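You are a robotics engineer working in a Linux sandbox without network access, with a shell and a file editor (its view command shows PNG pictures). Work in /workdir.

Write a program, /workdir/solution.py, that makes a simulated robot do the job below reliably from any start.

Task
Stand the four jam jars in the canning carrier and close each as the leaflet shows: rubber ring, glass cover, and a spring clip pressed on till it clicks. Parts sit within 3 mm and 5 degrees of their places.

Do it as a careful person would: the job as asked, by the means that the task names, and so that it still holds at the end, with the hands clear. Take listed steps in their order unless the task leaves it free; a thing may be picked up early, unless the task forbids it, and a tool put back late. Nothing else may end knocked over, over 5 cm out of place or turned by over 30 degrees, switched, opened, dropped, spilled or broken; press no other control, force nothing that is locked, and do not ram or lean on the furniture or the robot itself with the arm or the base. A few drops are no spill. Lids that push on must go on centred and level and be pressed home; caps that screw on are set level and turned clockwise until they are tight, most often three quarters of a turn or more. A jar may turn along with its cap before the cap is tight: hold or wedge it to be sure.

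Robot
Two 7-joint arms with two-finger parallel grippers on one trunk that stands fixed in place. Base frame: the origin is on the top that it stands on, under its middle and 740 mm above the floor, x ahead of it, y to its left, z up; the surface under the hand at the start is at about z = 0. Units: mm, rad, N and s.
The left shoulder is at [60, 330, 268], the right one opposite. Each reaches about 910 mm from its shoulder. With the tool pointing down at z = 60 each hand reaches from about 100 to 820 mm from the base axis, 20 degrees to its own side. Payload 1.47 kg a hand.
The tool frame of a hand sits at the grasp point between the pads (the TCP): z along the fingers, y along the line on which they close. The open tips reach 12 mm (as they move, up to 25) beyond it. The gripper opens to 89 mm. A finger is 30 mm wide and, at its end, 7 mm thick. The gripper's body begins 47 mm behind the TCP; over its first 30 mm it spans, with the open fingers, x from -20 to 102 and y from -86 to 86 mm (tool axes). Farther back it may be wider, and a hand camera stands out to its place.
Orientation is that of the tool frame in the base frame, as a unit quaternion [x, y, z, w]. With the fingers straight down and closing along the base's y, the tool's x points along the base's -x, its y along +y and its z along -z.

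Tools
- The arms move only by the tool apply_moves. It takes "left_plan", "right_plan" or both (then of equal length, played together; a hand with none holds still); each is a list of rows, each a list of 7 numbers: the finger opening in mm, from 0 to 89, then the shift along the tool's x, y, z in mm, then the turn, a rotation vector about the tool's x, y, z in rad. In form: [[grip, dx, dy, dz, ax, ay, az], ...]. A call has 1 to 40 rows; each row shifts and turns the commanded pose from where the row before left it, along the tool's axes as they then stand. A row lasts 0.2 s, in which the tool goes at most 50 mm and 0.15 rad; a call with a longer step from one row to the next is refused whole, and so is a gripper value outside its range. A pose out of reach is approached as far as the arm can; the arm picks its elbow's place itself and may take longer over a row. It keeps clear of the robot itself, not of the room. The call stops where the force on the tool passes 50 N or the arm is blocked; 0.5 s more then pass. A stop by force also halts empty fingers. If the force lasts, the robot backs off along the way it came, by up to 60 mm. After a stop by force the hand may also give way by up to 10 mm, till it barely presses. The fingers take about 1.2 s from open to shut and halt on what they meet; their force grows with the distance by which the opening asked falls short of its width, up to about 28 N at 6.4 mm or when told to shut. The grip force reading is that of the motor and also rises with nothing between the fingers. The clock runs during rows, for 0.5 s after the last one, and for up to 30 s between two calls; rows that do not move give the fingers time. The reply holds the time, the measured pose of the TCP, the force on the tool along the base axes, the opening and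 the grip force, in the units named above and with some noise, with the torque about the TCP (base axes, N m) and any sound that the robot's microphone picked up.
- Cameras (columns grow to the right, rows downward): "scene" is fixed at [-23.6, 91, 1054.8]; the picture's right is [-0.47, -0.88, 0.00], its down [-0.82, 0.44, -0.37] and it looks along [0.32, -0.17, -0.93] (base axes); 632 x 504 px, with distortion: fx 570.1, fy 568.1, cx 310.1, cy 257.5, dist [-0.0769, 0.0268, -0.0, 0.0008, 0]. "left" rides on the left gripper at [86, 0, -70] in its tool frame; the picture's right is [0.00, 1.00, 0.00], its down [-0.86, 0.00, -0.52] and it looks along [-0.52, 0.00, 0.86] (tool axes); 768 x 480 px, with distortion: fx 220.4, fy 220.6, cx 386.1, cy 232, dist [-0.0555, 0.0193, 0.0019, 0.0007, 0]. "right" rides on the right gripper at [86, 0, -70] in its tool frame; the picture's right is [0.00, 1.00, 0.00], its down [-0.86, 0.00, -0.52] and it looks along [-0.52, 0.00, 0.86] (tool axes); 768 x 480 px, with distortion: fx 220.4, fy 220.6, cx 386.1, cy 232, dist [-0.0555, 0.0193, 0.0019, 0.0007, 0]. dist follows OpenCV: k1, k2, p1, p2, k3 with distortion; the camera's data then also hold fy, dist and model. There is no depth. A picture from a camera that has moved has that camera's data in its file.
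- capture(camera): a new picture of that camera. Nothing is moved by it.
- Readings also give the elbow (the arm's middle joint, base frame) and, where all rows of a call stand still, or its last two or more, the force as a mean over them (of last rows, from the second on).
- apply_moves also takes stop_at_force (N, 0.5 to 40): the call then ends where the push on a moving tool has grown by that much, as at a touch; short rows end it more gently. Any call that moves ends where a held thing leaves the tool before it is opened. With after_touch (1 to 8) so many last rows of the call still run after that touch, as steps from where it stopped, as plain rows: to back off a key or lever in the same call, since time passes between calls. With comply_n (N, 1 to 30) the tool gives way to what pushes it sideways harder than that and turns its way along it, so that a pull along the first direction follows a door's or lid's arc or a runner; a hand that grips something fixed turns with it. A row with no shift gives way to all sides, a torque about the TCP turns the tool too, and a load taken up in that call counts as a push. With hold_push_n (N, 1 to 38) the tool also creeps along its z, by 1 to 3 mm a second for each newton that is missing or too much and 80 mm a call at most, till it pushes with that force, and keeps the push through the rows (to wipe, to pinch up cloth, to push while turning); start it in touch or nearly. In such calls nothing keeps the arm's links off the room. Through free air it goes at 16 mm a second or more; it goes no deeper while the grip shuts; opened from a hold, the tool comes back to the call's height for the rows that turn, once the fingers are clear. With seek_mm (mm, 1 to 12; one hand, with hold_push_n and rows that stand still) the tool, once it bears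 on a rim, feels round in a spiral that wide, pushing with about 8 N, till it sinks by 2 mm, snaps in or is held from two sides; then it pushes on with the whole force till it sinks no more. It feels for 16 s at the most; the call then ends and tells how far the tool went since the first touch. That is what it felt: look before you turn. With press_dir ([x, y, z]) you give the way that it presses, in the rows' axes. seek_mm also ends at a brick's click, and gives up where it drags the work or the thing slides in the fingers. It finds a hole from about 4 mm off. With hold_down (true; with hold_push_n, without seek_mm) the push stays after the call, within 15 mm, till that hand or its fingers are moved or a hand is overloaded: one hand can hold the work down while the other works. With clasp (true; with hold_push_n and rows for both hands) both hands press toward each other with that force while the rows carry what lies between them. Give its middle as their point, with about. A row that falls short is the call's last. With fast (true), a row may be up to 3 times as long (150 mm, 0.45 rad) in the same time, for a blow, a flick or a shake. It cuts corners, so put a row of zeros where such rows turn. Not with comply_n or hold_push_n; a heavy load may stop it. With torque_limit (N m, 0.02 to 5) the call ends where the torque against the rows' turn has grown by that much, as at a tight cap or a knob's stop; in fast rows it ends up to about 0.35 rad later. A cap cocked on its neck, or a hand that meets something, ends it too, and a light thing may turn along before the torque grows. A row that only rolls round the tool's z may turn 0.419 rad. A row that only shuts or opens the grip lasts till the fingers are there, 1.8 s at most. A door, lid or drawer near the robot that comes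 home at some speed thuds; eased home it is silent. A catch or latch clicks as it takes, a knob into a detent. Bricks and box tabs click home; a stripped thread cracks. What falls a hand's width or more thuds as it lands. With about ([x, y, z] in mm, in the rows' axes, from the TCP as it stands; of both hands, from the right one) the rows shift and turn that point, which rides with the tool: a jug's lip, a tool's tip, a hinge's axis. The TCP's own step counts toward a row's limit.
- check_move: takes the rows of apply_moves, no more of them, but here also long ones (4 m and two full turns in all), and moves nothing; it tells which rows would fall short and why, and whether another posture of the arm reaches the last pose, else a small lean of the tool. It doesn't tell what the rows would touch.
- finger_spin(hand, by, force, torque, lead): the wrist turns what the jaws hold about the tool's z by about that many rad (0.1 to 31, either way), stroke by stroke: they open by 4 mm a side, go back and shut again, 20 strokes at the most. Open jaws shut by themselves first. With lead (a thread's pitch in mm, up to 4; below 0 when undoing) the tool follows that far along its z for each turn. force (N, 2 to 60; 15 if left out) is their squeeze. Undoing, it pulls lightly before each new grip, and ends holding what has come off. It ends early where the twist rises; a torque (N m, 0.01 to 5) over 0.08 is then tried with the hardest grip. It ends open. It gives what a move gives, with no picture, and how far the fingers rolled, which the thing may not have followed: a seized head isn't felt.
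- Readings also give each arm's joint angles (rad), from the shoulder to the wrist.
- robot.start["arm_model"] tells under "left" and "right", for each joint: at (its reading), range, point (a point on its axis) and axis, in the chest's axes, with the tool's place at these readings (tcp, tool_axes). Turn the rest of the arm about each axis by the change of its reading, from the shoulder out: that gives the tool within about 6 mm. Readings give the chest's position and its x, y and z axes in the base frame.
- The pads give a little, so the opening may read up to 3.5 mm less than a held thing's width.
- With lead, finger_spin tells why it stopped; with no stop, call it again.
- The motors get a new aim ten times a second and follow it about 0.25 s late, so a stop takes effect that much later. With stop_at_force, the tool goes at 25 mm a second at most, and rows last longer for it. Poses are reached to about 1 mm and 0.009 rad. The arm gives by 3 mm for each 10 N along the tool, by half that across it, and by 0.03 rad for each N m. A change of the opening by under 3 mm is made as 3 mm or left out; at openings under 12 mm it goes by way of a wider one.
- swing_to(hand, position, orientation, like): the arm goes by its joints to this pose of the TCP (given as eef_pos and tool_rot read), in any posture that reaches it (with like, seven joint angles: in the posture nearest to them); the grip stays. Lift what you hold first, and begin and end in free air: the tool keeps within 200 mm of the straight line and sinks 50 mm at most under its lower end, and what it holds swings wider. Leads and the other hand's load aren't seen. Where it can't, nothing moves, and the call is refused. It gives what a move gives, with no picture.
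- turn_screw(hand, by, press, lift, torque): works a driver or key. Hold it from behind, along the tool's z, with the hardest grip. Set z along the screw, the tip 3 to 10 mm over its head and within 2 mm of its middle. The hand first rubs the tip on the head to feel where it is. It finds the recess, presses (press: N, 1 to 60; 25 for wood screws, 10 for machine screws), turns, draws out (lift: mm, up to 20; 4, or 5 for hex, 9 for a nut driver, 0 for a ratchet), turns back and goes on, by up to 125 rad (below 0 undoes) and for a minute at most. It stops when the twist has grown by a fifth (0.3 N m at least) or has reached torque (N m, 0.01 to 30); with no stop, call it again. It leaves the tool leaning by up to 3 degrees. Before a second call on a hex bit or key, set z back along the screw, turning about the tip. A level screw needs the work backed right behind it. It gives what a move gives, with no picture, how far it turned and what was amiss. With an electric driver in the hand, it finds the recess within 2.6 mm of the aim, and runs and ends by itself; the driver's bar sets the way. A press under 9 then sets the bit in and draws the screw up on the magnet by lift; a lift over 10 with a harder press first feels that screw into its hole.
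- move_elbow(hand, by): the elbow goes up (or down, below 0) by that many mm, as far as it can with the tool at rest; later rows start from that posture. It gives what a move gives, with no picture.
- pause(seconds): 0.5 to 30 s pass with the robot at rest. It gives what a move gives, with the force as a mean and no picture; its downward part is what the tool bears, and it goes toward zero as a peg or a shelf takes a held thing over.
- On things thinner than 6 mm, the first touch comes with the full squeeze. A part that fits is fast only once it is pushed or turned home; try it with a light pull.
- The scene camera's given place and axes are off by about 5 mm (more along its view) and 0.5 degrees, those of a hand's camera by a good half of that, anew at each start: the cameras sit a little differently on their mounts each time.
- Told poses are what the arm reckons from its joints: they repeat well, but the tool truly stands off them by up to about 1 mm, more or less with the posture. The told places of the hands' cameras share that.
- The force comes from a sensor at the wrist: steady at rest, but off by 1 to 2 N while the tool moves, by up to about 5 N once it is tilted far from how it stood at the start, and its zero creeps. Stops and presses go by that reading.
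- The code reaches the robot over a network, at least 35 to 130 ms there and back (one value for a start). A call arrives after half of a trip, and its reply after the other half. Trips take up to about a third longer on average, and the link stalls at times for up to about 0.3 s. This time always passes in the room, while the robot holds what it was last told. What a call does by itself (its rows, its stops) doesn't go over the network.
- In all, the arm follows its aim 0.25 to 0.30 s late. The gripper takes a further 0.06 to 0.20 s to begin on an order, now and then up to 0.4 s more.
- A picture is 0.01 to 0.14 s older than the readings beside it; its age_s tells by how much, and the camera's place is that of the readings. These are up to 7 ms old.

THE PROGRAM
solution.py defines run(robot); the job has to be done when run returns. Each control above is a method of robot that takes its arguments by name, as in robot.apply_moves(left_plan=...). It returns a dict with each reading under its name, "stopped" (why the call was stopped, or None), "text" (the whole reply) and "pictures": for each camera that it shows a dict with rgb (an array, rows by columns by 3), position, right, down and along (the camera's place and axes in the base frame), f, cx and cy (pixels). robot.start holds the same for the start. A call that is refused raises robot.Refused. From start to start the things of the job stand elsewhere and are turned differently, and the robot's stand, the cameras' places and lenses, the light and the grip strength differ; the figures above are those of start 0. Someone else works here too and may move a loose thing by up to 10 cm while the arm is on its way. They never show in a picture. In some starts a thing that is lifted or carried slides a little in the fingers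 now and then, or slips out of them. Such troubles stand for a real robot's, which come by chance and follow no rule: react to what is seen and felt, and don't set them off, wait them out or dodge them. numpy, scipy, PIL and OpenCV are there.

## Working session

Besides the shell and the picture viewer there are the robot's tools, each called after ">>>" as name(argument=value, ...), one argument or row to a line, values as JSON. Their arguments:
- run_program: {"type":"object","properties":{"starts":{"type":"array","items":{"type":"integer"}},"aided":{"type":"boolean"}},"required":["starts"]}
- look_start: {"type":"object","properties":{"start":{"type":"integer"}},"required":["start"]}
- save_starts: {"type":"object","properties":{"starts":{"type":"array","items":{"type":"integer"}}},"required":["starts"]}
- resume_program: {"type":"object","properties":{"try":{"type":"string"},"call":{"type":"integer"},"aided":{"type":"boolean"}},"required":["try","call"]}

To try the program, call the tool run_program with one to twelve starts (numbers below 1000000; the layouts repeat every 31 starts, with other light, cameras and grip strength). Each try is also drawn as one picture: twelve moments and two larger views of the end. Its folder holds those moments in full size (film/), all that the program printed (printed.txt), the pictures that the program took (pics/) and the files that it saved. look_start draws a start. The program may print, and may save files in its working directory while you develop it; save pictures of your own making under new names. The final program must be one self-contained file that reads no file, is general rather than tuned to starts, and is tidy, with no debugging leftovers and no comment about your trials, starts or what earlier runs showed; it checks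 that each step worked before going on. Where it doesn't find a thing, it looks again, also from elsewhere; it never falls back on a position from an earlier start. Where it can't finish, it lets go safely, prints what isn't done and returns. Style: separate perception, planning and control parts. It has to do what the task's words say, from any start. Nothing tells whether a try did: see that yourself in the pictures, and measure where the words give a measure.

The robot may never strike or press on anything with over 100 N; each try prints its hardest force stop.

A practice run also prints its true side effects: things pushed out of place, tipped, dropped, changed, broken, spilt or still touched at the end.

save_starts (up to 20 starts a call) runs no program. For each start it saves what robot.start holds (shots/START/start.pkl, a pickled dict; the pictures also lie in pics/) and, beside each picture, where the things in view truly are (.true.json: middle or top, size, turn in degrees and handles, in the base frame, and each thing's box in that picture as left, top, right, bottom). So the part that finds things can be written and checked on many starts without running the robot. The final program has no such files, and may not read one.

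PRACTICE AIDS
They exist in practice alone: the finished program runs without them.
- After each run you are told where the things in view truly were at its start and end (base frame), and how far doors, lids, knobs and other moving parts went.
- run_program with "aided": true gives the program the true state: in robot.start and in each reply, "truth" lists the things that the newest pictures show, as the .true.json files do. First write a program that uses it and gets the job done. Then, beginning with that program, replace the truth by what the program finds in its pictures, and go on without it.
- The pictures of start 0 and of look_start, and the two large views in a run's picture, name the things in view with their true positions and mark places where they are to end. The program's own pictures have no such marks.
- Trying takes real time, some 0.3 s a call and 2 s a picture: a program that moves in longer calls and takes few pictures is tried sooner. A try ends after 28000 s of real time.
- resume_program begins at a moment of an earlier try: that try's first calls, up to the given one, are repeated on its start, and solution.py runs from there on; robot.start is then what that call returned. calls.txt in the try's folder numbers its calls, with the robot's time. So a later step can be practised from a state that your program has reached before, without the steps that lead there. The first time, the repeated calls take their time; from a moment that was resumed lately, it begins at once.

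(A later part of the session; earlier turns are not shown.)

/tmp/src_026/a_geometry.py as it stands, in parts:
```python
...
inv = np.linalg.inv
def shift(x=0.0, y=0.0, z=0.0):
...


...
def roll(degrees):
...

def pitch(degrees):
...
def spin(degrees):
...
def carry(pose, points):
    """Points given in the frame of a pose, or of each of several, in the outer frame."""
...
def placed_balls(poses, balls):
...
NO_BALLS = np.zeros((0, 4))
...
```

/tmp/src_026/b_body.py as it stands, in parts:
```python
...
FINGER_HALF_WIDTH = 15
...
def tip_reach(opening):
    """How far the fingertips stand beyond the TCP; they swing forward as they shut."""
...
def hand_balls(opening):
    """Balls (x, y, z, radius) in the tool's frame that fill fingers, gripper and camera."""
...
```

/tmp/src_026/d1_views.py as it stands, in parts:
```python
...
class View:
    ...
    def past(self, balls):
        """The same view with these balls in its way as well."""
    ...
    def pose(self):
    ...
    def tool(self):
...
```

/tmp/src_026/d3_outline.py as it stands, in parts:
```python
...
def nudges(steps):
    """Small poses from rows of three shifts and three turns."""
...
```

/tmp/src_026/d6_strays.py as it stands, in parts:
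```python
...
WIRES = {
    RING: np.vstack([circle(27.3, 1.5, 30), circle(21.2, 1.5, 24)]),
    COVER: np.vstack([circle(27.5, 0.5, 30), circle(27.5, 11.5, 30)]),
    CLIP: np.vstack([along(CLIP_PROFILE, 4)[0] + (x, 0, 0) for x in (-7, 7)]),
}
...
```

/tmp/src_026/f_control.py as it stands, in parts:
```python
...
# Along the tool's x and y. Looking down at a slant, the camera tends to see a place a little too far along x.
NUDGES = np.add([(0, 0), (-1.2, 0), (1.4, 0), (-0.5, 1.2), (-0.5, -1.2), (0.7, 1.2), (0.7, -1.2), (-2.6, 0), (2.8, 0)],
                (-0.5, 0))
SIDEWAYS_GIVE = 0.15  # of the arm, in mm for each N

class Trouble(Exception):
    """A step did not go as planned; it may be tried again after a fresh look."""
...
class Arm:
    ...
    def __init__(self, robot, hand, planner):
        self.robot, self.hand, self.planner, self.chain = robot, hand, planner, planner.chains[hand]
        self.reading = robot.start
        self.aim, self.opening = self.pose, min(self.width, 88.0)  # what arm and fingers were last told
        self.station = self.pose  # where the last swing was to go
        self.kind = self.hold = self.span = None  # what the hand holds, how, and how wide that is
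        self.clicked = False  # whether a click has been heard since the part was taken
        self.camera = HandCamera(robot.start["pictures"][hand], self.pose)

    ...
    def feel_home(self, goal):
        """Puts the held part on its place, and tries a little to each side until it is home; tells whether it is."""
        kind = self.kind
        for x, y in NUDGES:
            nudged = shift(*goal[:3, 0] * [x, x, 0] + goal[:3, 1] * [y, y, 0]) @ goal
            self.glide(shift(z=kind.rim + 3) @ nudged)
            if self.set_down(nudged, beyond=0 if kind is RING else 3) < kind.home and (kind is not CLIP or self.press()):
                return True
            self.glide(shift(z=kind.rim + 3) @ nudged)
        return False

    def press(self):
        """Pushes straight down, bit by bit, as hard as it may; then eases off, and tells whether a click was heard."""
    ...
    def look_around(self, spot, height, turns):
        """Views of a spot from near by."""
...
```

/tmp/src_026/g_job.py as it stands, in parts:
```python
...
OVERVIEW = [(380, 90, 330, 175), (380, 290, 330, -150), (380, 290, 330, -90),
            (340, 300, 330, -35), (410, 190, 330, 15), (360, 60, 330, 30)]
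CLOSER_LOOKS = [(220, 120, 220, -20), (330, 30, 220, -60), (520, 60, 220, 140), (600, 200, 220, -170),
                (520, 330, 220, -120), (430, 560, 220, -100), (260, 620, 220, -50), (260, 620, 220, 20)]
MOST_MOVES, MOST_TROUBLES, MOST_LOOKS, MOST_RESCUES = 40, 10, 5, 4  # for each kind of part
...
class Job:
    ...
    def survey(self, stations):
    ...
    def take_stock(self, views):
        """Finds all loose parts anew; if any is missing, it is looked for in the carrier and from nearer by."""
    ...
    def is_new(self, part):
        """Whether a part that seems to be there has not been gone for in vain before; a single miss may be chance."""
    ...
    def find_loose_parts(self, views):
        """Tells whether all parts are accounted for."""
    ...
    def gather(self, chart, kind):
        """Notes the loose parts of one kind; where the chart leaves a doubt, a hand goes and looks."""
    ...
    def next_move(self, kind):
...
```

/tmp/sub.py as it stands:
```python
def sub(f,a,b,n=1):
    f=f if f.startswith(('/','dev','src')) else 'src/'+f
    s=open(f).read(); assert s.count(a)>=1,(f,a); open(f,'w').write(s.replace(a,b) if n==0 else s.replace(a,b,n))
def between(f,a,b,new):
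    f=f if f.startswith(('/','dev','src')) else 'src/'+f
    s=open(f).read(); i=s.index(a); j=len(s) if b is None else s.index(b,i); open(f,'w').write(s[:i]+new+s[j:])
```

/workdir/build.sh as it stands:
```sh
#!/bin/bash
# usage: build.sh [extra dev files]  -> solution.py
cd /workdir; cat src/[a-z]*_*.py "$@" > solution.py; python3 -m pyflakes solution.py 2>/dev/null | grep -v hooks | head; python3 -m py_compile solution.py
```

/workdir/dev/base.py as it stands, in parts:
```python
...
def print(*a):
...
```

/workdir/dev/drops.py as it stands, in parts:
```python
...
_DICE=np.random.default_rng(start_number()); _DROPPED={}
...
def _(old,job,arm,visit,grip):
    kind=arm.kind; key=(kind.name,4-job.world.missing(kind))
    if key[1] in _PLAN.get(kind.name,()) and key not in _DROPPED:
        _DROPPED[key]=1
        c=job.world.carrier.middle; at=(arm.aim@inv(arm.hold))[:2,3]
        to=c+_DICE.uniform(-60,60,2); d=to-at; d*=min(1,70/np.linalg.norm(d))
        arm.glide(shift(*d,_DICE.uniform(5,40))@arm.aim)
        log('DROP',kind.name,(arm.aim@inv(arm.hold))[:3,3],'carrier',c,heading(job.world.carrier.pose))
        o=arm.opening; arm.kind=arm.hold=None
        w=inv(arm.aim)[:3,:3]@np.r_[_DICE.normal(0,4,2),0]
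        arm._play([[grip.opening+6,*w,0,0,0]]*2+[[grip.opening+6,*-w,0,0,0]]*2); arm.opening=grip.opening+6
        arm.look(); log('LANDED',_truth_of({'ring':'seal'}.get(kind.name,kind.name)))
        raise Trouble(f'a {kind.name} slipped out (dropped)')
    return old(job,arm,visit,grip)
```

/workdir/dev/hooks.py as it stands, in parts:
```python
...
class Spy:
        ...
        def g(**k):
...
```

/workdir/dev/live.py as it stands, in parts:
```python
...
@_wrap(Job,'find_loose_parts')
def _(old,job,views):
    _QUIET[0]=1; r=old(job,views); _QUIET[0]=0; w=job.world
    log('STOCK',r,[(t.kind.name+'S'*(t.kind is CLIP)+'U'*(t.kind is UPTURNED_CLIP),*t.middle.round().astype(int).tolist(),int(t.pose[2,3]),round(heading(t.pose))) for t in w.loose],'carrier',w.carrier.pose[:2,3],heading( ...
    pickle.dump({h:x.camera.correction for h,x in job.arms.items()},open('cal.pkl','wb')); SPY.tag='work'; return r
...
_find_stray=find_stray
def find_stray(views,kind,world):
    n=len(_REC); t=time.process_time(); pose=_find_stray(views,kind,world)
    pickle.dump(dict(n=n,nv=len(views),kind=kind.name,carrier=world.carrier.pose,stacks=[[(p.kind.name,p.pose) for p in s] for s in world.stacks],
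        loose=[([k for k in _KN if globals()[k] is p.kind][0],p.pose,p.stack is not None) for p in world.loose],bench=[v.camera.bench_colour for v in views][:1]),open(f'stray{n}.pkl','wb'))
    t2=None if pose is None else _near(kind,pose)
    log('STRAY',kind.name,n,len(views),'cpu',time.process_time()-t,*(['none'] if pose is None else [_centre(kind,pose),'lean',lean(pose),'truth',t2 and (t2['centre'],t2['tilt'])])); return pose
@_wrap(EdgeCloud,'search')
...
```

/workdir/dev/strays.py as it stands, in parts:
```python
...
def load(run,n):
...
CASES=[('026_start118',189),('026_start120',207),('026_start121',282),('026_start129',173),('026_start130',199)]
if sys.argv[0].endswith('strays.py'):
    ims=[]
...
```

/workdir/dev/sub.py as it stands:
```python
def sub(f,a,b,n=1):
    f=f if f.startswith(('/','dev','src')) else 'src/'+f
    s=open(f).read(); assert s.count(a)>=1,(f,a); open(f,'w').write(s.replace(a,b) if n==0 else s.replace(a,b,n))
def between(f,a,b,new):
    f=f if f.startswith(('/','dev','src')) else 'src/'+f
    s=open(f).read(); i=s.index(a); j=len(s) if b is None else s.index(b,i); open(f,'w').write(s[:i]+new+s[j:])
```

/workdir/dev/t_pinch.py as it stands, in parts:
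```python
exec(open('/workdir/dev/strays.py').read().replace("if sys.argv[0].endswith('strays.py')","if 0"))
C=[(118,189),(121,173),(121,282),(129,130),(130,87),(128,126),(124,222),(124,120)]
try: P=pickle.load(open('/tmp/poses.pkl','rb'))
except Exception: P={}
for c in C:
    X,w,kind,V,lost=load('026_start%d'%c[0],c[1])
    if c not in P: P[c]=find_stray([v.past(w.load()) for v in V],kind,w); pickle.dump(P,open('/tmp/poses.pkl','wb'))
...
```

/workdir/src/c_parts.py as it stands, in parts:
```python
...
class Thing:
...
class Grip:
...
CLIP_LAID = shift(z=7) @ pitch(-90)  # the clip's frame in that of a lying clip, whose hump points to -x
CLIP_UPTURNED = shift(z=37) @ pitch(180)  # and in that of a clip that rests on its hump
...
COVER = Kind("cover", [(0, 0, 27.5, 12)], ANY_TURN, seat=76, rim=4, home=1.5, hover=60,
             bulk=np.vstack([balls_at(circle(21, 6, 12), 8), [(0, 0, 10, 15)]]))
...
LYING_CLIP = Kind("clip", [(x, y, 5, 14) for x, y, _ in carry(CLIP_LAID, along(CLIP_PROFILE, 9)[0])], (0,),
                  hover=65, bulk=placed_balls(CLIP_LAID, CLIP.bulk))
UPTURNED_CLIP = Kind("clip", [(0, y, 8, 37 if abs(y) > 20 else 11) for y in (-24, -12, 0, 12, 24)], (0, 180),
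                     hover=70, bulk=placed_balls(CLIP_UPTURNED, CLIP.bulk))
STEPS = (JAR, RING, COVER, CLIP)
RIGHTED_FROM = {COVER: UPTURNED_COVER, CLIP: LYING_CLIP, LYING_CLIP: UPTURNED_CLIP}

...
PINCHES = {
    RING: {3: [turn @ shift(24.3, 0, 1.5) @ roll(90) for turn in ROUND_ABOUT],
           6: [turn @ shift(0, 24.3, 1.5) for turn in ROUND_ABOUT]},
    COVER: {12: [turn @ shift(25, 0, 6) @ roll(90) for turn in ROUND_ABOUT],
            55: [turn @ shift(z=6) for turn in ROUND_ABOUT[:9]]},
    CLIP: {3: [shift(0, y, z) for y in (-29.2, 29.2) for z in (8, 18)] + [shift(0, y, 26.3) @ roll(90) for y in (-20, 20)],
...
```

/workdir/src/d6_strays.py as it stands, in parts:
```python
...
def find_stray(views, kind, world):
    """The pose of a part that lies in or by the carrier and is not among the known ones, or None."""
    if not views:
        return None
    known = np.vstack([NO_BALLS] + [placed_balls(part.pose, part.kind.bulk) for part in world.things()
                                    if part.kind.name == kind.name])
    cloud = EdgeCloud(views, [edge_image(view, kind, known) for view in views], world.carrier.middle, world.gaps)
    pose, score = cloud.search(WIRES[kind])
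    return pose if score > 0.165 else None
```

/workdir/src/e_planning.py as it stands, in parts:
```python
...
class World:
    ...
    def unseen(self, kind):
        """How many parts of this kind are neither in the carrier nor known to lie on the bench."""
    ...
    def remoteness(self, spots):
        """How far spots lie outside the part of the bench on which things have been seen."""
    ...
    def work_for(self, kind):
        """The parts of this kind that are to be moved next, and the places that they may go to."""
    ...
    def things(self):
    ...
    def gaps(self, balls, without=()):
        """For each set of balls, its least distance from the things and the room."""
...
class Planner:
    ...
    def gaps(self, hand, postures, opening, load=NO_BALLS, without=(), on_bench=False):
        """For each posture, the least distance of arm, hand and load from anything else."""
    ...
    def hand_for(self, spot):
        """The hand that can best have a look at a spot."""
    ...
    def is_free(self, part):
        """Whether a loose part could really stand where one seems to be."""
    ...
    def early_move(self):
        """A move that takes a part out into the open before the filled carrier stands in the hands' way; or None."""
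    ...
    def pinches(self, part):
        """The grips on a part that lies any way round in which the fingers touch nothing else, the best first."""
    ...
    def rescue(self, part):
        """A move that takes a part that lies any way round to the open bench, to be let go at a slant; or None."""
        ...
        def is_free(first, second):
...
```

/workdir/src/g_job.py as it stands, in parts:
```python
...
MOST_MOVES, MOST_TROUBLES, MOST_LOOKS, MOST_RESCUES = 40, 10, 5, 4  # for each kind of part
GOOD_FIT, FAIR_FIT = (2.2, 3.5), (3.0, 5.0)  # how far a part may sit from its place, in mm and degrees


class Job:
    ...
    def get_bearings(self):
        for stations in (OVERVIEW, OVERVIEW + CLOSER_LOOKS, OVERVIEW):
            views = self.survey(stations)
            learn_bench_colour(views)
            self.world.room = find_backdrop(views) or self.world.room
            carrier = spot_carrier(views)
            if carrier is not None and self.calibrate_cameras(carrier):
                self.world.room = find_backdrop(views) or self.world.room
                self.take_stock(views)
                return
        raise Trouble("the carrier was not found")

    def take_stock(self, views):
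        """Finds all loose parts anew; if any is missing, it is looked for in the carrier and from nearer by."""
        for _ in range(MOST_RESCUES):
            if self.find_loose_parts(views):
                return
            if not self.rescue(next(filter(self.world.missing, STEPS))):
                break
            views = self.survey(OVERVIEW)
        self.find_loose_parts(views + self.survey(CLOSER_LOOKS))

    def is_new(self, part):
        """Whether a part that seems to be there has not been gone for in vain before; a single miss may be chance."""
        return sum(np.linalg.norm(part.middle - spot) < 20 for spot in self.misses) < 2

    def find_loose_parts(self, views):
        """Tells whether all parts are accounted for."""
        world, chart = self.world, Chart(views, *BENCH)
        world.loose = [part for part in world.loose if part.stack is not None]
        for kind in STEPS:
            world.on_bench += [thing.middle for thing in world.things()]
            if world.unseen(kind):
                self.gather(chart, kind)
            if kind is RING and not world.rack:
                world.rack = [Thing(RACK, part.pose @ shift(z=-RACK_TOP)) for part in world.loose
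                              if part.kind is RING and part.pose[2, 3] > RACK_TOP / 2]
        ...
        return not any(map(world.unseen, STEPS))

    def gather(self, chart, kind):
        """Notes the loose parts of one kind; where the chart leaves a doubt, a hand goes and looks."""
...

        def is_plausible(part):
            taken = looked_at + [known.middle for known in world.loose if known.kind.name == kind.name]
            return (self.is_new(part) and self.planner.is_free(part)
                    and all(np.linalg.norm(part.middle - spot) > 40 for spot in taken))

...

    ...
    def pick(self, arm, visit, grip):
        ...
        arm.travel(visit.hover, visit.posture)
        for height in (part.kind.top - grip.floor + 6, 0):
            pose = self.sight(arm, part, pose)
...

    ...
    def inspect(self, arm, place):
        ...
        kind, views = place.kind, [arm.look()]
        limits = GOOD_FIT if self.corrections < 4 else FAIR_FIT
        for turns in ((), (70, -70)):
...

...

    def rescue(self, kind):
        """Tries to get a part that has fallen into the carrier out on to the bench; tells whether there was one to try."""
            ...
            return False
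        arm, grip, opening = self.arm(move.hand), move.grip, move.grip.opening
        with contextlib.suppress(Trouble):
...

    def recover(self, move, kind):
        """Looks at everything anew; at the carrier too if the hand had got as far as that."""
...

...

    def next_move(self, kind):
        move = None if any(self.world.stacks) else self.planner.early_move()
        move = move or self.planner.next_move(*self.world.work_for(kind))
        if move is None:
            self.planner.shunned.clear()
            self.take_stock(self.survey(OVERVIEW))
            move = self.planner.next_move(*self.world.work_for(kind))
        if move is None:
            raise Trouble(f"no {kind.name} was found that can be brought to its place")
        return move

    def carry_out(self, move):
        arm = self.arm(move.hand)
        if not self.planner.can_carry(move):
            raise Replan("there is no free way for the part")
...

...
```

```bash
cd /workdir && cat > dev/t_pinch2.py <<'EOF'
exec(open('/workdir/dev/strays.py').read().replace("if sys.argv[0].endswith('strays.py')","if 0"))
P=pickle.load(open('/tmp/poses.pkl','rb'))
for c in [(118,189),(121,173)]:
    X,w,kind,V,lost=load('026_start%d'%c[0],c[1]); pose=P[c]; out=[]
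    print(c,'in carrier frame',(inv(w.carrier.pose)@pose)[:3].round(2).tolist())
    for width,frames in PINCHES[kind].items():
        op=max(width+10,16); hb=hand_balls(op)
        for fi,f in enumerate(frames):
          for side in (0,180):
            for turn in range(0,360,15):
              for across in (0,-10,10):
                for depth in (6,10):
                  hold=f@spin(side)@pitch(turn)@shift(across,0,depth)@shift(z=-tip_reach(width)); tool=pose@hold
                  if tool[2,2]>-0.5: continue
                  x,y,z=carry(inv(hold),WIRES[kind]).T; itw=((abs(x)<17)&(abs(y)>width/2+2)&(z<tip_reach(width)+2)).sum()
                  b=placed_balls(np.array([tool@shift(z=-k) for k in (0,12,24,36)]),hb); g=w.gaps(b.reshape(-1,1,4)).reshape(4,-1); i=np.unravel_index(g.argmin(),g.shape)
                  out.append((round(g.min(),1),width,fi,side,turn,across,depth,int(itw),hb[i[1]].round().tolist(),int(i[0]),carry(inv(w.carrier.pose),b[i][None,:3])[0].round().tolist()))
    for o in sorted(out,reverse=True)[:4]: print(o)
    for o in sorted([o for o in out if not o[7]],reverse=True)[:3]: print('  free',o)
EOF
python3 dev/t_pinch2.py | sed 's/np.float64//g'
```

```text
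(118, 189) in carrier frame [[-0.06, 0.53, 0.84, -31.3], [-0.03, -0.85, 0.53, 50.04], [1.0, 0.01, 0.07, 13.01]]
((-2.6), 3, 1, 180, 105, -10, 6, 50, [0.0, -35.0, -53.0, 17.0], 0, [6.0, 67.0, 83.0])
((-2.6), 3, 1, 0, 255, 10, 6, 50, [0.0, 35.0, -53.0, 17.0], 0, [6.0, 67.0, 83.0])
((-3.2), 3, 4, 180, 105, -10, 6, 14, [11.0, 12.0, 14.0, 4.0], 0, [-31.0, 74.0, 18.0])
((-3.2), 3, 4, 0, 255, 10, 6, 14, [-11.0, -12.0, 14.0, 4.0], 0, [-31.0, 74.0, 18.0])
  free ((-7.3), 61, 0, 180, 105, 10, 6, 0, [0.0, 25.0, -78.0, 30.0], 0, [-30.0, 81.0, 107.0])
  free ((-7.3), 61, 0, 0, 255, -10, 6, 0, [0.0, -25.0, -78.0, 30.0], 0, [-30.0, 81.0, 107.0])
  free ((-8.8), 61, 1, 180, 90, 0, 6, 0, [0.0, 25.0, -78.0, 30.0], 0, [-34.0, 79.0, 107.0])
(121, 173) in carrier frame [[0.13, 0.98, -0.13, -18.55], [0.99, -0.13, -0.0, 0.54], [-0.02, -0.13, -0.99, 42.79]]
((-5.1), 3, 1, 180, 0, 0, 6, 16, [-10.0, 14.0, 4.0, 6.0], 3, [-55.0, 16.0, 80.0])
((-5.1), 3, 1, 0, 0, 0, 6, 16, [10.0, -14.0, 4.0, 6.0], 3, [-55.0, 16.0, 80.0])
((-5.4), 3, 0, 180, 0, 0, 6, 10, [-11.0, 12.0, 14.0, 4.0], 3, [-54.0, 17.0, 80.0])
((-5.4), 3, 0, 0, 0, 0, 6, 10, [11.0, -12.0, 14.0, 4.0], 3, [-54.0, 17.0, 80.0])
  free ((-5.9), 14, 2, 180, 345, 0, 6, 0, [0.0, 37.0, -37.0, 16.0], 0, [6.0, 35.0, 83.0])
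  free ((-5.9), 14, 2, 0, 15, 0, 6, 0, [0.0, -37.0, -37.0, 16.0], 0, [6.0, 35.0, 83.0])
  free ((-6.0), 14, 1, 180, 345, 0, 6, 0, [0.0, 37.0, -37.0, 16.0], 0, [6.0, 36.0, 89.0])
```

```bash
cd /workdir && python3 - <<'EOF'
exec(open('dev/sub.py').read())
between('e_planning.py','    def pinches(self, part):','    def rescue(self, part):','''    def pinches(self, part):
        """The grips on a part that lies any way round in which the fingers touch nothing else, the best first."""
        ways, costs = map(np.array, zip(*[
            (pitch(turn) @ roll(lean) @ spin(twist) @ shift(across, 0, depth),
             abs(across) / 6 + (10 - depth) / 2 + (abs(lean) + abs(twist)) / 6)
            for turn, across, depth in itertools.product(range(0, 360, 15), (0, -10, 10), (6, 10))
            for lean, twist in itertools.product((0, -9, 9), repeat=2)]))
        found = []
        for width, frame in ((width, frame) for width, frames in PINCHES[part.kind].items() for frame in frames):
            opening, holds = max(width + 10, 16), frame @ ways @ shift(z=-tip_reach(width))
            x, y, z = np.moveaxis(carry(inv(holds), WIRES[part.kind]), -1, 0)
            back = tip_reach(width) + 2 - z
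            in_the_way = ((np.abs(x) < FINGER_HALF_WIDTH + 2) & (back > 0)
                          & (np.abs(y) > width / 2 + 4) & (np.abs(y) < opening / 2 + 9 + 0.4 * back))
            options = np.flatnonzero(((part.pose @ holds)[:, 2, 2] < -0.5) & ~in_the_way.any(1))
            room = np.full(len(options), np.inf)
            for retreat in (0, 36, 12, 24):
                balls = placed_balls(part.pose @ holds[options] @ shift(z=-retreat), hand_balls(opening))
                room = np.min([room, self.world.gaps(balls, [part]) + 2, (balls[..., 2] - balls[..., 3]).min(1)], 0)
                options, room = options[room > 0], room[room > 0]
            lean = 1 + (part.pose @ holds[options])[:, 2, 2]
            found += [Grip(holds[option] @ spin(side), width, opening, cost, overlap=3) for side in (0, 180) for option, cost
                      in zip(options, costs[options] + np.maximum(0, 8 - room) + 6 * lean + 2 * (width < 6))]
        return sorted(found, key=lambda grip: grip.cost)

''')
EOF
python3 dev/t_pinch.py
```

```text
(118, 189) clip 0 [] None 1
(121, 173) clip 2 [14] ('right', 14, 11, np.float64(11.5), 'let go lean', 134) 5
(121, 282) clip 2 [61] None 4
(129, 130) ring 326 [3, 6] ('right', 3, 27, np.float64(9.2), 'let go lean', 55) 5
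(130, 87) ring 76 [3] ('left', 3, 23, np.float64(10.0), 'let go lean', 125) 5
(128, 126) cover 242 [12, 55] ('left', 55, 2, np.float64(2.1), 'let go lean', 41) 6
(124, 222) cover 1184 [12, 55] ('left', 12, 14, np.float64(1.8), 'let go lean', 55) 6
(124, 120) cover 0 [] None 3
```

```bash
cd /workdir && python3 - <<'EOF'
exec(open('dev/sub.py').read())
g='g_job.py'
sub(g,"""                self.take_stock(views)
                return
        raise Trouble("the carrier was not found")""","""                if not self.find_loose_parts(views):
                    self.find_loose_parts(views + self.survey(CLOSER_LOOKS))
                return
        raise Trouble("the carrier was not found")""")
between(g,'    def take_stock(self, views):','    def is_new(self','''    def take_stock(self, views):
        """Finds all loose parts anew; a missing one is looked for in the carrier, then from nearer by and farther off."""
        for _ in range(MOST_RESCUES):
            if self.find_loose_parts(views, FARTHEST_FALL):
                return
            kind = next(filter(self.world.missing, STEPS))
            fallen = self.world.unseen(kind) and self.find_fallen(kind)
            if not (fallen and self.rescue(fallen)):
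                break
            views = self.survey(OVERVIEW)
        self.find_loose_parts(views + self.survey(CLOSER_LOOKS))

''')
sub(g,'''    def find_loose_parts(self, views):
        """Tells whether all parts are accounted for."""''','''    def find_loose_parts(self, views, farthest=np.inf):
        """Looks for parts up to a distance from where things have been seen; tells whether all are accounted for."""''')
sub(g,'self.gather(chart, kind)','self.gather(chart, kind, farthest)')
sub(g,'def gather(self, chart, kind):','def gather(self, chart, kind, farthest):')
sub(g,'''(self.is_new(part) and self.planner.is_free(part)
''','''(self.is_new(part) and self.planner.is_free(part) and world.remoteness(part.middle) < farthest
''')
sub(g,"GOOD_FIT, FAIR_FIT = (2.2, 3.5), (3.0, 5.0)  # how far a part may sit from its place, in mm and degrees\n",
"""FARTHEST_FALL = 200
# How far a part may seem to sit from its place, in mm and degrees. A cover that is felt to be home is centred by the
# jar's neck, more exactly than glass can be measured.
GOOD_FIT, FAIR_FIT, COVER_FIT = (2.2, 3.5), (3.0, 5.0), (4.0, 5.0)
""")
sub(g,"limits = GOOD_FIT if self.corrections < 4 else FAIR_FIT","limits = COVER_FIT if kind is COVER else GOOD_FIT if self.corrections < 4 else FAIR_FIT")
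sub(g,"""        for height in (part.kind.top - grip.floor + 6, 0):""","""        over_ring = 2 * (part.kind is COVER and part.stack is not None)
        for height in (part.kind.top - grip.floor + 6, over_ring):""")
between(g,'    def rescue(self, kind):','        arm, grip, opening = self.arm(move.hand)','''    def find_fallen(self, kind):
        """A part of this kind that has fallen into the carrier or against it, or None."""
        carrier = self.world.carrier
        arm = self.arm(self.planner.hand_for(carrier.middle))
        views = [view.past(self.world.load()) for side in range(0, 360, 90) if kind in WIRES
                 for view in arm.look_around((carrier.pose @ spin(side) @ shift(55))[:2, 3], 175, (70, -70))]
        return find_stray(views, kind, self.world) if views else None

    def rescue(self, part):
        """Tries to get a part that no usual grip can take out on to the open bench; tells whether there was a way to try."""
        kind, pose, move = part.kind, part.pose, self.planner.rescue(part)
        if move is None:
            return False
''')
between(g,'    def next_move(self, kind):','    def carry_out','''    def next_move(self, kind):
        move = None if any(self.world.stacks) else self.planner.early_move()
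        for attempt in range(4):
            if attempt > 1:
                self.dislodge(kind)
            if attempt:
                self.planner.shunned.clear()
                self.take_stock(self.survey(OVERVIEW))
            move = move or self.planner.next_move(*self.world.work_for(kind))
            if move:
                return move
        raise Trouble(f"no {kind.name} was found that can be brought to its place")

''')
sub(g,'    def recover(self, move, kind):','''    def dislodge(self, kind):
        """Rescues the parts for which there is no move; one that is out of reach altogether may be no part at all."""
        for part in [part for part in self.world.loose if part.kind.name == kind.name]:
            self.world.loose.remove(part)
            if not (kind in PINCHES and self.rescue(Thing(kind, part.pose @ AS_IT_STANDS.get(part.kind, np.eye(4))))):
                self.misses += [part.middle] * 2

    def recover(self, move, kind):''')
sub('c_parts.py',"RIGHTED_FROM = {","AS_IT_STANDS = {LYING_CLIP: CLIP_LAID, UPTURNED_CLIP: CLIP_UPTURNED}\nRIGHTED_FROM = {")
sub('d6_strays.py','''    """The pose of a part that lies in or by the carrier and is not among the known ones, or None."""
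    if not views:
        return None
''','''    """A part that lies in or by the carrier and is not among the known ones, or None."""
''')
sub('d6_strays.py','''    known = np.vstack([NO_BALLS] + [placed_balls(part.pose, part.kind.bulk) for part in world.things()''','''    known = np.vstack([NO_BALLS] + [placed_balls(part.pose, part.kind.bulk) for part in world.things()''')
sub('d6_strays.py','return pose if score','return Thing(kind, pose) if score')
f='f_control.py'
sub(f,"        self.clicked = False  #","        self.nudges = {}  # for each kind of part, the nudge that took the last one home\n        self.clicked = False  #")
sub(f,"""        for x, y in NUDGES:
""","""        for x, y in sorted(NUDGES, key=lambda nudge: nudge != self.nudges.get(kind)):
""")
sub(f,"""or self.press()):
""","""or self.press()):
                self.nudges[kind] = x, y
""")
between(f,"NUDGES = np.add","SIDEWAYS_GIVE","""NUDGES = [(x - 0.5, y) for x, y in ((0, 0), (-1.2, 0), (1.4, 0), (-0.5, 1.2), (-0.5, -1.2), (0.7, 1.2), (0.7, -1.2),
                                    (-2.6, 0), (2.8, 0))]
""")
sub('dev/live.py',"""def _(old,job,views):
    _QUIET[0]=1; r=old(job,views)""","""def _(old,job,views,*a):
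    _QUIET[0]=1; r=old(job,views,*a)""")
sub('dev/live.py',"pose=_find_stray(views,kind,world)","found=_find_stray(views,kind,world); pose=found and found.pose")
sub('dev/live.py',"(t2['centre'],t2['tilt'])])); return pose","(t2['centre'],t2['tilt'])])); return found")
EOF
./build.sh; python3 dev/lint.py; grep -h -E "^HIGH|^MOVE" runs/026_start118/log.txt runs/026_start128/log.txt runs/026_start122/log.txt| cut -c1-30 | awk '/MOVE/{printf "\n%s %s:",$2,$3} /HIGH/{printf " %s",$3}' | grep -E "jar|ring|cover" | tr '\n' ';' | cut -c1-1200
```

```text
unused run
left jar: 0.88;left jar: -0.59;right jar: 14.84 -0.66;right jar: -0.44;right ring: 6.24 5.74 6.24 5.94 -0.06;right ring: 5.55 5.85 6.45 5.95 0.05;right ring: 6.83 6.43 6.73 6.73 0.03;left ring: -0.13;left cover: -0.56;left cover:;left cover: -0.58;left cover:;left cover: -0.11;right coverU: -0.63;right cover: -1.0;left jar: -0.08;left jar:;left jar: -0.51;left jar: -0.49;right jar: 0.21;right ring: 5.61 5.01 7.41 0.51;right ring: 5.89 6.49 5.49 0.29;right ring: 0.62;right ring: 6.43 5.93 5.93 0.23;right cover:;right cover: -0.1;right cover: -0.07;left cover:;left jar: -0.09;left jar:;left jar: -0.28;left jar: 15.57 16.27 0.17;left jar: 15.57 16.57 0.37;left ring: 5.65 4.35 -0.35;left ring: -0.48;left ring: 0.02;left ring: 0.11;left cover: -0.82;left cover: -0.66;left cover: -0.58;right cover: -0.28;right cover: 2.19;right cover: 1.53;right cover: 1.79;right cover: 1.65;right cover: 0.24;right cover: 0.22;right cover: 0.33;right cover: 0.12;right cover: 0.15;right cover: 0.18;
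```

```bash
cd /workdir && python3 - <<'EOF'
exec(open('dev/sub.py').read())
sub('dev/drops.py',"to=c+_DICE.uniform(-60,60,2); d=to-at; d*=min(1,70/np.linalg.norm(d))","a=np.arctan2(*(at-c)[::-1])+_DICE.choice([-1,1])*_DICE.uniform(.4,1.0); to=c+_DICE.uniform(55,95)*np.array([np.cos(a),np.sin(a)]); d=to-at; d*=min(1,80/np.linalg.norm(d))")
EOF
cat > dev/drop_plan.txt <<'EOF'
{131:dict(ring=(1,),cover=(2,),clip=(3,)),134:dict(ring=(2,),cover=(3,),clip=(2,)),135:dict(cover=(1,),clip=(1,3)),136:dict(ring=(3,),clip=(0,2))}
EOF
./build.sh dev/hooks.py dev/live.py dev/drops.py; rm -rf /tmp/src_027; cp -r src /tmp/src_027
```

```text
(no output)
```

>>> run_program(
  starts=[131,134,135,136,139,140,150,153],
  aided=true,
)

```text
start 131: the program ran to its end; ended at 847 s after 592 calls; force stops 0; side effects: none; picture: runs/027_start131/film.png
truly, at the start (base frame, mm): canning carrier middle [194.0, 5.0, 33.0], turned -22.0 degrees; fresh jam jar middle [340.0, 293.0, 38.0], turned -89.0 degrees; rubber sealing ring middle [230.0, -215.0, 17.0], turned -90.0 degrees; glass cover middle [280.0, 203.0, 6.0], turned 137.0 degrees; fresh jam jar middle [377.0, 370.0, 38.0], turned 73.0 degrees; rubber sealing ring middle [228.0, -289.0, 17.0], turned -90.0 degrees; glass cover middle [28.0, 215.0, 6.0], turned 10.0 degrees; fresh jam jar middle [385.0, 92.0, 38.0], turned -83.0 degrees; rubber sealing ring middle [320.0, -205.0, 17.0], turned -90.0 degrees; glass cover middle [387.0, 170.0, 6.0], turned 93.0 degrees; fresh jam jar middle [524.0, 255.0, 38.0], turned -106.0 degrees; rubber sealing ring middle [321.0, -287.0, 17.0], turned -88.0 degrees; glass cover middle [470.0, 59.0, 6.0], turned 23.0 degrees; spring clip middle [375.0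, -446.0, 7.0], turned -17.0 degrees; spring clip middle [383.0, -8.0, 7.0], turned 84.0 degrees; spring clip middle [417.0, -250.0, 7.0], turned 70.0 degrees
truly, at the end (base frame, mm): canning carrier middle [194.0, 5.0, 33.0], turned -22.0 degrees; fresh jam jar middle [218.0, -50.0, 43.0], turned 142.0 degrees; rubber sealing ring middle [230.0, -215.0, 17.0], turned -90.0 degrees; glass cover middle [280.0, 203.0, 6.0], turned 137.0 degrees; fresh jam jar middle [170.0, 61.0, 43.0], turned 7.0 degrees; rubber sealing ring middle [228.0, -289.0, 17.0], turned -90.0 degrees; glass cover middle [28.0, 215.0, 6.0], turned 10.0 degrees; fresh jam jar middle [456.0, 118.0, 27.0], turned -67.0 degrees; rubber sealing ring middle [320.0, -205.0, 17.0], turned -90.0 degrees; glass cover middle [387.0, 170.0, 6.0], turned 93.0 degrees; fresh jam jar middle [249.0, 30.0, 43.0], turned -143.0 degrees; rubber sealing ring middle [321.0, -287.0, 17.0], turned -88.0 degrees; glass cover middle [470.0, 59.0, 6.0], turned 23.0 degrees; spring clip middle [375.0, -446.0, 7.0], turned -17.0 degrees; spring clip middle [383.0, -8.0, 7.0], turned 84.0 degrees; spring clip middle [417.0, -250.0, 7.0], turned 70.0 degrees
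Not done, because no jar was found that can be brought to its place. Not in place: 1 of the jars, 4 of the rings, 4 of the covers, 4 of the clips.

start 134: the program ran to its end; ended at 1389 s after 922 calls; force stops 0; side effects: none; picture: runs/027_start134/film.png
truly, at the start (base frame, mm): canning carrier middle [267.0, -58.0, 33.0], turned -175.0 degrees; rubber sealing ring middle [282.0, -259.0, 17.0], turned -94.0 degrees; glass cover middle [257.0, 179.0, 6.0], turned -141.0 degrees; fresh jam jar middle [372.0, 243.0, 38.0], turned -137.0 degrees; rubber sealing ring middle [280.0, -345.0, 17.0], turned -90.0 degrees; glass cover middle [334.0, 402.0, 6.0], turned 99.0 degrees; fresh jam jar middle [522.0, 268.0, 38.0], turned 6.0 degrees; rubber sealing ring middle [370.0, -255.0, 17.0], turned -90.0 degrees; glass cover middle [176.0, 307.0, 6.0], turned 7.0 degrees; fresh jam jar middle [464.0, -51.0, 38.0], turned 53.0 degrees; rubber sealing ring middle [370.0, -345.0, 17.0], turned -90.0 degrees; glass cover middle [443.0, 51.0, 6.0], turned 121.0 degrees; spring clip middle [118.0, -498.0, 7.0], turned -80.0 degrees; spring clip middle [479.0, -186.0, 7.0], turned -117.0 degrees; spring clip middle [340.0, -464.0, 7.0], turned -92.0 degrees; spring clip middle [163.0, -246.0, 7.0], turned 85.0 degrees
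truly, at the end (base frame, mm): canning carrier middle [267.0, -58.0, 33.0], turned -175.0 degrees; fresh jam jar middle [313.0, -98.0, 43.0], turned -18.0 degrees; rubber sealing ring middle [229.0, -100.0, 75.0], turned -174.0 degrees; glass cover middle [257.0, 179.0, 6.0], turned -141.0 degrees; fresh jam jar middle [307.0, -11.0, 43.0], turned -177.0 degrees; rubber sealing ring middle [192.0, -56.0, 26.0], turned 20.0 degrees; glass cover middle [334.0, 402.0, 6.0], turned 99.0 degrees; fresh jam jar middle [221.0, -19.0, 43.0], turned -109.0 degrees; rubber sealing ring middle [313.0, -93.0, 75.0], turned -175.0 degrees; glass cover middle [176.0, 307.0, 6.0], turned 7.0 degrees; fresh jam jar middle [229.0, -105.0, 43.0], turned 43.0 degrees; rubber sealing ring middle [306.0, -6.0, 75.0], turned -174.0 degrees; glass cover middle [443.0, 51.0, 6.0], turned 121.0 degrees; spring clip middle [118.0, -498.0, 7.0], turned -80.0 degrees; spring clip middle [479.0, -186.0, 7.0], turned -117.0 degrees; spring clip middle [340.0, -464.0, 7.0], turned -92.0 degrees
Not done, because no ring was found that can be brought to its place. Not in place: 1 of the rings, 4 of the covers, 4 of the clips.

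start 135: the program ran to its end; ended at 3573 s after 2339 calls; force stops 0; side effects: none; picture: runs/027_start135/film.png
truly, at the start (base frame, mm): canning carrier middle [330.0, -250.0, 33.0], turned -90.0 degrees; fresh jam jar middle [242.0, 207.0, 38.0], turned 75.0 degrees; rubber sealing ring middle [284.0, -457.0, 17.0], turned -87.0 degrees; glass cover middle [113.0, -17.0, 6.0], turned 134.0 degrees; fresh jam jar middle [519.0, 44.0, 38.0], turned 44.0 degrees; rubber sealing ring middle [281.0, -541.0, 17.0], turned -90.0 degrees; glass cover middle [398.0, 175.0, 6.0], turned -140.0 degrees; fresh jam jar middle [520.0, -92.0, 38.0], turned 162.0 degrees; rubber sealing ring middle [370.0, -455.0, 17.0], turned -90.0 degrees; glass cover middle [417.0, -93.0, 6.0], turned -86.0 degrees; fresh jam jar middle [496.0, -224.0, 38.0], turned -111.0 degrees; rubber sealing ring middle [370.0, -545.0, 17.0], turned -90.0 degrees; glass cover middle [316.0, -44.0, 6.0], turned -137.0 degrees; spring clip middle [375.0, -664.0, 7.0], turned 152.0 degrees; spring clip middle [163.0, -312.0, 7.0], turned -89.0 degrees; spring clip middle [130.0, -596.0, 7.0], turned -67.0 degrees
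truly, at the end (base frame, mm): canning carrier middle [330.0, -250.0, 33.0], turned -90.0 degrees; fresh jam jar middle [371.0, -292.0, 43.0], turned 29.0 degrees; rubber sealing ring middle [327.0, -321.0, 33.0], turned 18.0 degrees; glass cover middle [113.0, -17.0, 6.0], turned 134.0 degrees; fresh jam jar middle [287.0, -294.0, 43.0], turned 29.0 degrees; rubber sealing ring middle [367.0, -206.0, 75.0], turned -90.0 degrees; glass cover middle [398.0, 175.0, 6.0], turned -140.0 degrees; fresh jam jar middle [372.0, -206.0, 43.0], turned 158.0 degrees; rubber sealing ring middle [366.0, -292.0, 75.0], turned 90.0 degrees; glass cover middle [417.0, -93.0, 6.0], turned -86.0 degrees; fresh jam jar middle [287.0, -206.0, 43.0], turned -94.0 degrees; rubber sealing ring middle [283.0, -206.0, 75.0], turned -90.0 degrees; glass cover middle [316.0, -44.0, 6.0], turned -137.0 degrees; spring clip middle [375.0, -664.0, 7.0], turned 152.0 degrees; spring clip middle [195.0, -120.0, 7.0], turned -30.0 degrees; spring clip middle [130.0, -596.0, 7.0], turned -67.0 degrees
Not done, because no ring was found that can be brought to its place. Not in place: 1 of the rings, 4 of the covers, 4 of the clips.

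start 136: the program ran to its end; ended at 1372 s after 923 calls; force stops 0; side effects: none; picture: runs/027_start136/film.png
truly, at the start (base frame, mm): canning carrier middle [267.0, -157.0, 33.0], turned 18.0 degrees; fresh jam jar middle [380.0, 165.0, 38.0], turned -14.0 degrees; rubber sealing ring middle [279.0, -371.0, 17.0], turned -89.0 degrees; glass cover middle [70.0, 159.0, 6.0], turned -93.0 degrees; fresh jam jar middle [455.0, 20.0, 38.0], turned -174.0 degrees; rubber sealing ring middle [280.0, -445.0, 17.0], turned -90.0 degrees; glass cover middle [270.0, 50.0, 6.0], turned -27.0 degrees; fresh jam jar middle [399.0, 347.0, 38.0], turned -64.0 degrees; rubber sealing ring middle [370.0, -355.0, 17.0], turned -90.0 degrees; glass cover middle [485.0, 209.0, 6.0], turned -6.0 degrees; fresh jam jar middle [161.0, 28.0, 38.0], turned 138.0 degrees; rubber sealing ring middle [371.0, -438.0, 17.0], turned -92.0 degrees; glass cover middle [373.0, 12.0, 6.0], turned 89.0 degrees; spring clip middle [114.0, -455.0, 7.0], turned 99.0 degrees; spring clip middle [355.0, -555.0, 7.0], turned 42.0 degrees; spring clip middle [518.0, -199.0, 7.0], turned -66.0 degrees
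truly, at the end (base frame, mm): canning carrier middle [267.0, -157.0, 33.0], turned 18.0 degrees; fresh jam jar middle [295.0, -102.0, 43.0], turned -25.0 degrees; rubber sealing ring middle [321.0, -178.0, 75.0], turned -163.0 degrees; glass cover middle [70.0, 159.0, 6.0], turned -93.0 degrees; fresh jam jar middle [214.0, -130.0, 43.0], turned 114.0 degrees; rubber sealing ring middle [294.0, -97.0, 77.0], turned -162.0 degrees; glass cover middle [270.0, 50.0, 6.0], turned -27.0 degrees; fresh jam jar middle [241.0, -211.0, 43.0], turned -105.0 degrees; rubber sealing ring middle [240.0, -206.0, 75.0], turned -162.0 degrees; glass cover middle [485.0, 209.0, 6.0], turned -6.0 degrees; fresh jam jar middle [322.0, -183.0, 43.0], turned 67.0 degrees; rubber sealing ring middle [199.0, -187.0, 32.0], turned 170.0 degrees; glass cover middle [373.0, 12.0, 6.0], turned 89.0 degrees; spring clip middle [114.0, -455.0, 7.0], turned 99.0 degrees; spring clip middle [355.0, -555.0, 7.0], turned 42.0 degrees; spring clip middle [518.0, -199.0, 7.0], turned -66.0 degrees
Not done, because no ring was found that can be brought to its place. Not in place: 1 of the rings, 4 of the covers, 4 of the clips.

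start 139: the program ran to its end; ended at 1207 s after 969 calls; force stops 0; side effects: none; picture: runs/027_start139/film.png
truly, at the start (base frame, mm): canning carrier middle [436.0, 31.0, 33.0], turned 169.0 degrees; fresh jam jar middle [319.0, 277.0, 38.0], turned -124.0 degrees; rubber sealing ring middle [288.0, -159.0, 17.0], turned -88.0 degrees; glass cover middle [174.0, 450.0, 6.0], turned 144.0 degrees; fresh jam jar middle [196.0, 338.0, 38.0], turned 144.0 degrees; rubber sealing ring middle [280.0, -245.0, 17.0], turned -90.0 degrees; glass cover middle [535.0, 313.0, 6.0], turned -161.0 degrees; fresh jam jar middle [395.0, 474.0, 38.0], turned 39.0 degrees; rubber sealing ring middle [370.0, -157.0, 17.0], turned -90.0 degrees; glass cover middle [245.0, 81.0, 6.0], turned 134.0 degrees; fresh jam jar middle [444.0, 264.0, 38.0], turned -149.0 degrees; rubber sealing ring middle [370.0, -245.0, 17.0], turned -90.0 degrees; glass cover middle [112.0, 105.0, 6.0], turned -106.0 degrees; spring clip middle [151.0, -220.0, 7.0], turned 165.0 degrees; spring clip middle [289.0, -406.0, 7.0], turned -176.0 degrees; spring clip middle [399.0, -424.0, 7.0], turned 42.0 degrees
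truly, at the end (base frame, mm): canning carrier middle [434.0, 32.0, 33.0], turned 169.0 degrees; fresh jam jar middle [382.0, -2.0, 43.0], turned -149.0 degrees; rubber sealing ring middle [382.0, -7.0, 75.0], turned -11.0 degrees; glass cover middle [381.0, -2.0, 82.0], turned 134.0 degrees; fresh jam jar middle [398.0, 83.0, 43.0], turned -151.0 degrees; rubber sealing ring middle [483.0, 63.0, 75.0], turned -10.0 degrees; glass cover middle [468.0, -17.0, 82.0], turned 144.0 degrees; fresh jam jar middle [468.0, -18.0, 43.0], turned 43.0 degrees; rubber sealing ring middle [468.0, -22.0, 75.0], turned -11.0 degrees; glass cover middle [398.0, 84.0, 82.0], turned 110.0 degrees; fresh jam jar middle [484.0, 67.0, 43.0], turned -158.0 degrees; rubber sealing ring middle [397.0, 79.0, 75.0], turned -9.0 degrees; glass cover middle [484.0, 66.0, 82.0], turned -158.0 degrees; spring clip middle [382.0, -2.0, 82.0], turned 170.0 degrees; spring clip middle [398.0, 83.0, 82.0], turned 170.0 degrees; spring clip middle [468.0, -18.0, 82.0], turned -11.0 degrees

start 140: the program ran to its end; ended at 1430 s after 1125 calls; force stops 0; side effects: none; picture: runs/027_start140/film.png
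truly, at the start (base frame, mm): canning carrier middle [513.0, -192.0, 33.0], turned 46.0 degrees; fresh jam jar middle [19.0, -131.0, 38.0], turned -33.0 degrees; rubber sealing ring middle [721.0, -61.0, 17.0], turned 2.0 degrees; glass cover middle [383.0, 89.0, 6.0], turned 134.0 degrees; fresh jam jar middle [309.0, -129.0, 38.0], turned 129.0 degrees; rubber sealing ring middle [795.0, -62.0, 17.0], turned -2.0 degrees; glass cover middle [147.0, 91.0, 6.0], turned -27.0 degrees; fresh jam jar middle [269.0, 171.0, 38.0], turned 108.0 degrees; rubber sealing ring middle [714.0, 20.0, 17.0], turned -1.0 degrees; glass cover middle [281.0, 11.0, 6.0], turned -69.0 degrees; fresh jam jar middle [524.0, 80.0, 38.0], turned 94.0 degrees; rubber sealing ring middle [795.0, 21.0, 17.0], turned 0.0 degrees; glass cover middle [216.0, -283.0, 6.0], turned -142.0 degrees; spring clip middle [708.0, 119.0, 7.0], turned 176.0 degrees; spring clip middle [743.0, 222.0, 7.0], turned 177.0 degrees; spring clip middle [611.0, 80.0, 7.0], turned 155.0 degrees
truly, at the end (base frame, mm): canning carrier middle [514.0, -193.0, 33.0], turned 46.0 degrees; fresh jam jar middle [575.0, -192.0, 43.0], turned 179.0 degrees; rubber sealing ring middle [572.0, -188.0, 75.0], turned -133.0 degrees; glass cover middle [576.0, -191.0, 82.0], turned 91.0 degrees; fresh jam jar middle [512.0, -133.0, 43.0], turned -156.0 degrees; rubber sealing ring middle [448.0, -191.0, 75.0], turned -133.0 degrees; glass cover middle [513.0, -133.0, 82.0], turned -100.0 degrees; fresh jam jar middle [515.0, -254.0, 43.0], turned 34.0 degrees; rubber sealing ring middle [511.0, -250.0, 75.0], turned -132.0 degrees; glass cover middle [515.0, -255.0, 82.0], turned -128.0 degrees; fresh jam jar middle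 [452.0, -194.0, 43.0], turned 50.0 degrees; rubber sealing ring middle [508.0, -129.0, 75.0], turned -134.0 degrees; glass cover middle [452.0, -194.0, 82.0], turned -127.0 degrees; spring clip middle [512.0, -133.0, 82.0], turned -134.0 degrees; spring clip middle [515.0, -254.0, 82.0], turned 45.0 degrees; spring clip middle [452.0, -194.0, 82.0], turned -134.0 degrees

start 150: the program ran to its end; ended at 1213 s after 965 calls; force stops 0; side effects: none; picture: runs/027_start150/film.png
truly, at the start (base frame, mm): canning carrier middle [253.0, 141.0, 33.0], turned 148.0 degrees; fresh jam jar middle [124.0, 461.0, 38.0], turned -42.0 degrees; rubber sealing ring middle [279.0, -66.0, 17.0], turned -88.0 degrees; glass cover middle [500.0, 220.0, 6.0], turned 58.0 degrees; fresh jam jar middle [318.0, 604.0, 38.0], turned 96.0 degrees; rubber sealing ring middle [280.0, -145.0, 17.0], turned -90.0 degrees; glass cover middle [173.0, 588.0, 6.0], turned 126.0 degrees; fresh jam jar middle [363.0, 444.0, 38.0], turned -35.0 degrees; rubber sealing ring middle [370.0, -55.0, 17.0], turned -90.0 degrees; glass cover middle [251.0, 380.0, 6.0], turned -111.0 degrees; fresh jam jar middle [481.0, 103.0, 38.0], turned 36.0 degrees; rubber sealing ring middle [370.0, -145.0, 17.0], turned -90.0 degrees; glass cover middle [499.0, 382.0, 6.0], turned 26.0 degrees; spring clip middle [464.0, 12.0, 7.0], turned -124.0 degrees; spring clip middle [425.0, -282.0, 7.0], turned 59.0 degrees; spring clip middle [133.0, -55.0, 7.0], turned 23.0 degrees
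truly, at the end (base frame, mm): canning carrier middle [253.0, 141.0, 33.0], turned 147.0 degrees; fresh jam jar middle [240.0, 200.0, 43.0], turned -134.0 degrees; rubber sealing ring middle [237.0, 196.0, 75.0], turned -31.0 degrees; glass cover middle [312.0, 153.0, 82.0], turned -5.0 degrees; fresh jam jar middle [313.0, 154.0, 43.0], turned 19.0 degrees; rubber sealing ring middle [263.0, 76.0, 75.0], turned -33.0 degrees; glass cover middle [194.0, 127.0, 82.0], turned -12.0 degrees; fresh jam jar middle [266.0, 80.0, 43.0], turned -43.0 degrees; rubber sealing ring middle [311.0, 149.0, 75.0], turned -32.0 degrees; glass cover middle [266.0, 81.0, 82.0], turned -23.0 degrees; fresh jam jar middle [194.0, 127.0, 43.0], turned 4.0 degrees; rubber sealing ring middle [192.0, 123.0, 75.0], turned -31.0 degrees; glass cover middle [239.0, 200.0, 82.0], turned -51.0 degrees; spring clip middle [266.0, 80.0, 82.0], turned 148.0 degrees; spring clip middle [194.0, 127.0, 82.0], turned 148.0 degrees; spring clip middle [313.0, 154.0, 82.0], turned 148.0 degrees

start 153: the program ran to its end; ended at 1965 s after 1513 calls; force stops 1, the hardest at 50 N; side effects: none; picture: runs/027_start153/film.png
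truly, at the start (base frame, mm): canning carrier middle [211.0, 51.0, 33.0], turned -9.0 degrees; fresh jam jar middle [495.0, 422.0, 38.0], turned -7.0 degrees; rubber sealing ring middle [290.0, -168.0, 17.0], turned -88.0 degrees; glass cover middle [203.0, 296.0, 6.0], turned 150.0 degrees; fresh jam jar middle [224.0, 531.0, 38.0], turned -53.0 degrees; rubber sealing ring middle [280.0, -245.0, 17.0], turned -90.0 degrees; glass cover middle [317.0, 512.0, 6.0], turned 122.0 degrees; fresh jam jar middle [452.0, 103.0, 38.0], turned 162.0 degrees; rubber sealing ring middle [370.0, -155.0, 17.0], turned -90.0 degrees; glass cover middle [535.0, -56.0, 6.0], turned -55.0 degrees; fresh jam jar middle [448.0, 330.0, 38.0], turned -175.0 degrees; rubber sealing ring middle [370.0, -246.0, 17.0], turned -90.0 degrees; glass cover middle [332.0, 401.0, 6.0], turned -166.0 degrees; spring clip middle [522.0, -234.0, 7.0], turned 49.0 degrees; spring clip middle [400.0, -42.0, 7.0], turned 126.0 degrees; spring clip middle [295.0, -417.0, 7.0], turned -21.0 degrees
truly, at the end (base frame, mm): canning carrier middle [211.0, 51.0, 33.0], turned -9.0 degrees; fresh jam jar middle [175.0, 100.0, 43.0], turned -166.0 degrees; rubber sealing ring middle [175.0, 105.0, 75.0], turned 173.0 degrees; glass cover middle [261.0, 88.0, 82.0], turned 156.0 degrees; fresh jam jar middle [247.0, 0.0, 43.0], turned 118.0 degrees; glass cover middle [210.0, 50.0, 11.0], turned 175.0 degrees; fresh jam jar middle [261.0, 87.0, 43.0], turned 137.0 degrees; rubber sealing ring middle [262.0, 92.0, 75.0], turned 172.0 degrees; glass cover middle [174.0, 99.0, 82.0], turned -64.0 degrees; fresh jam jar middle [160.0, 16.0, 43.0], turned 146.0 degrees; rubber sealing ring middle [248.0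, 5.0, 75.0], turned 166.0 degrees; glass cover middle [159.0, 15.0, 82.0], turned 125.0 degrees; spring clip middle [160.0, 16.0, 82.0], turned 171.0 degrees; spring clip middle [175.0, 100.0, 82.0], turned 171.0 degrees; spring clip middle [295.0, -417.0, 7.0], turned -21.0 degrees; spring clip middle [375.0, 166.0, 19.0], turned -121.0 degrees
Not done, because the fingers missed a clip. Not in place: 2 of the clips.
```

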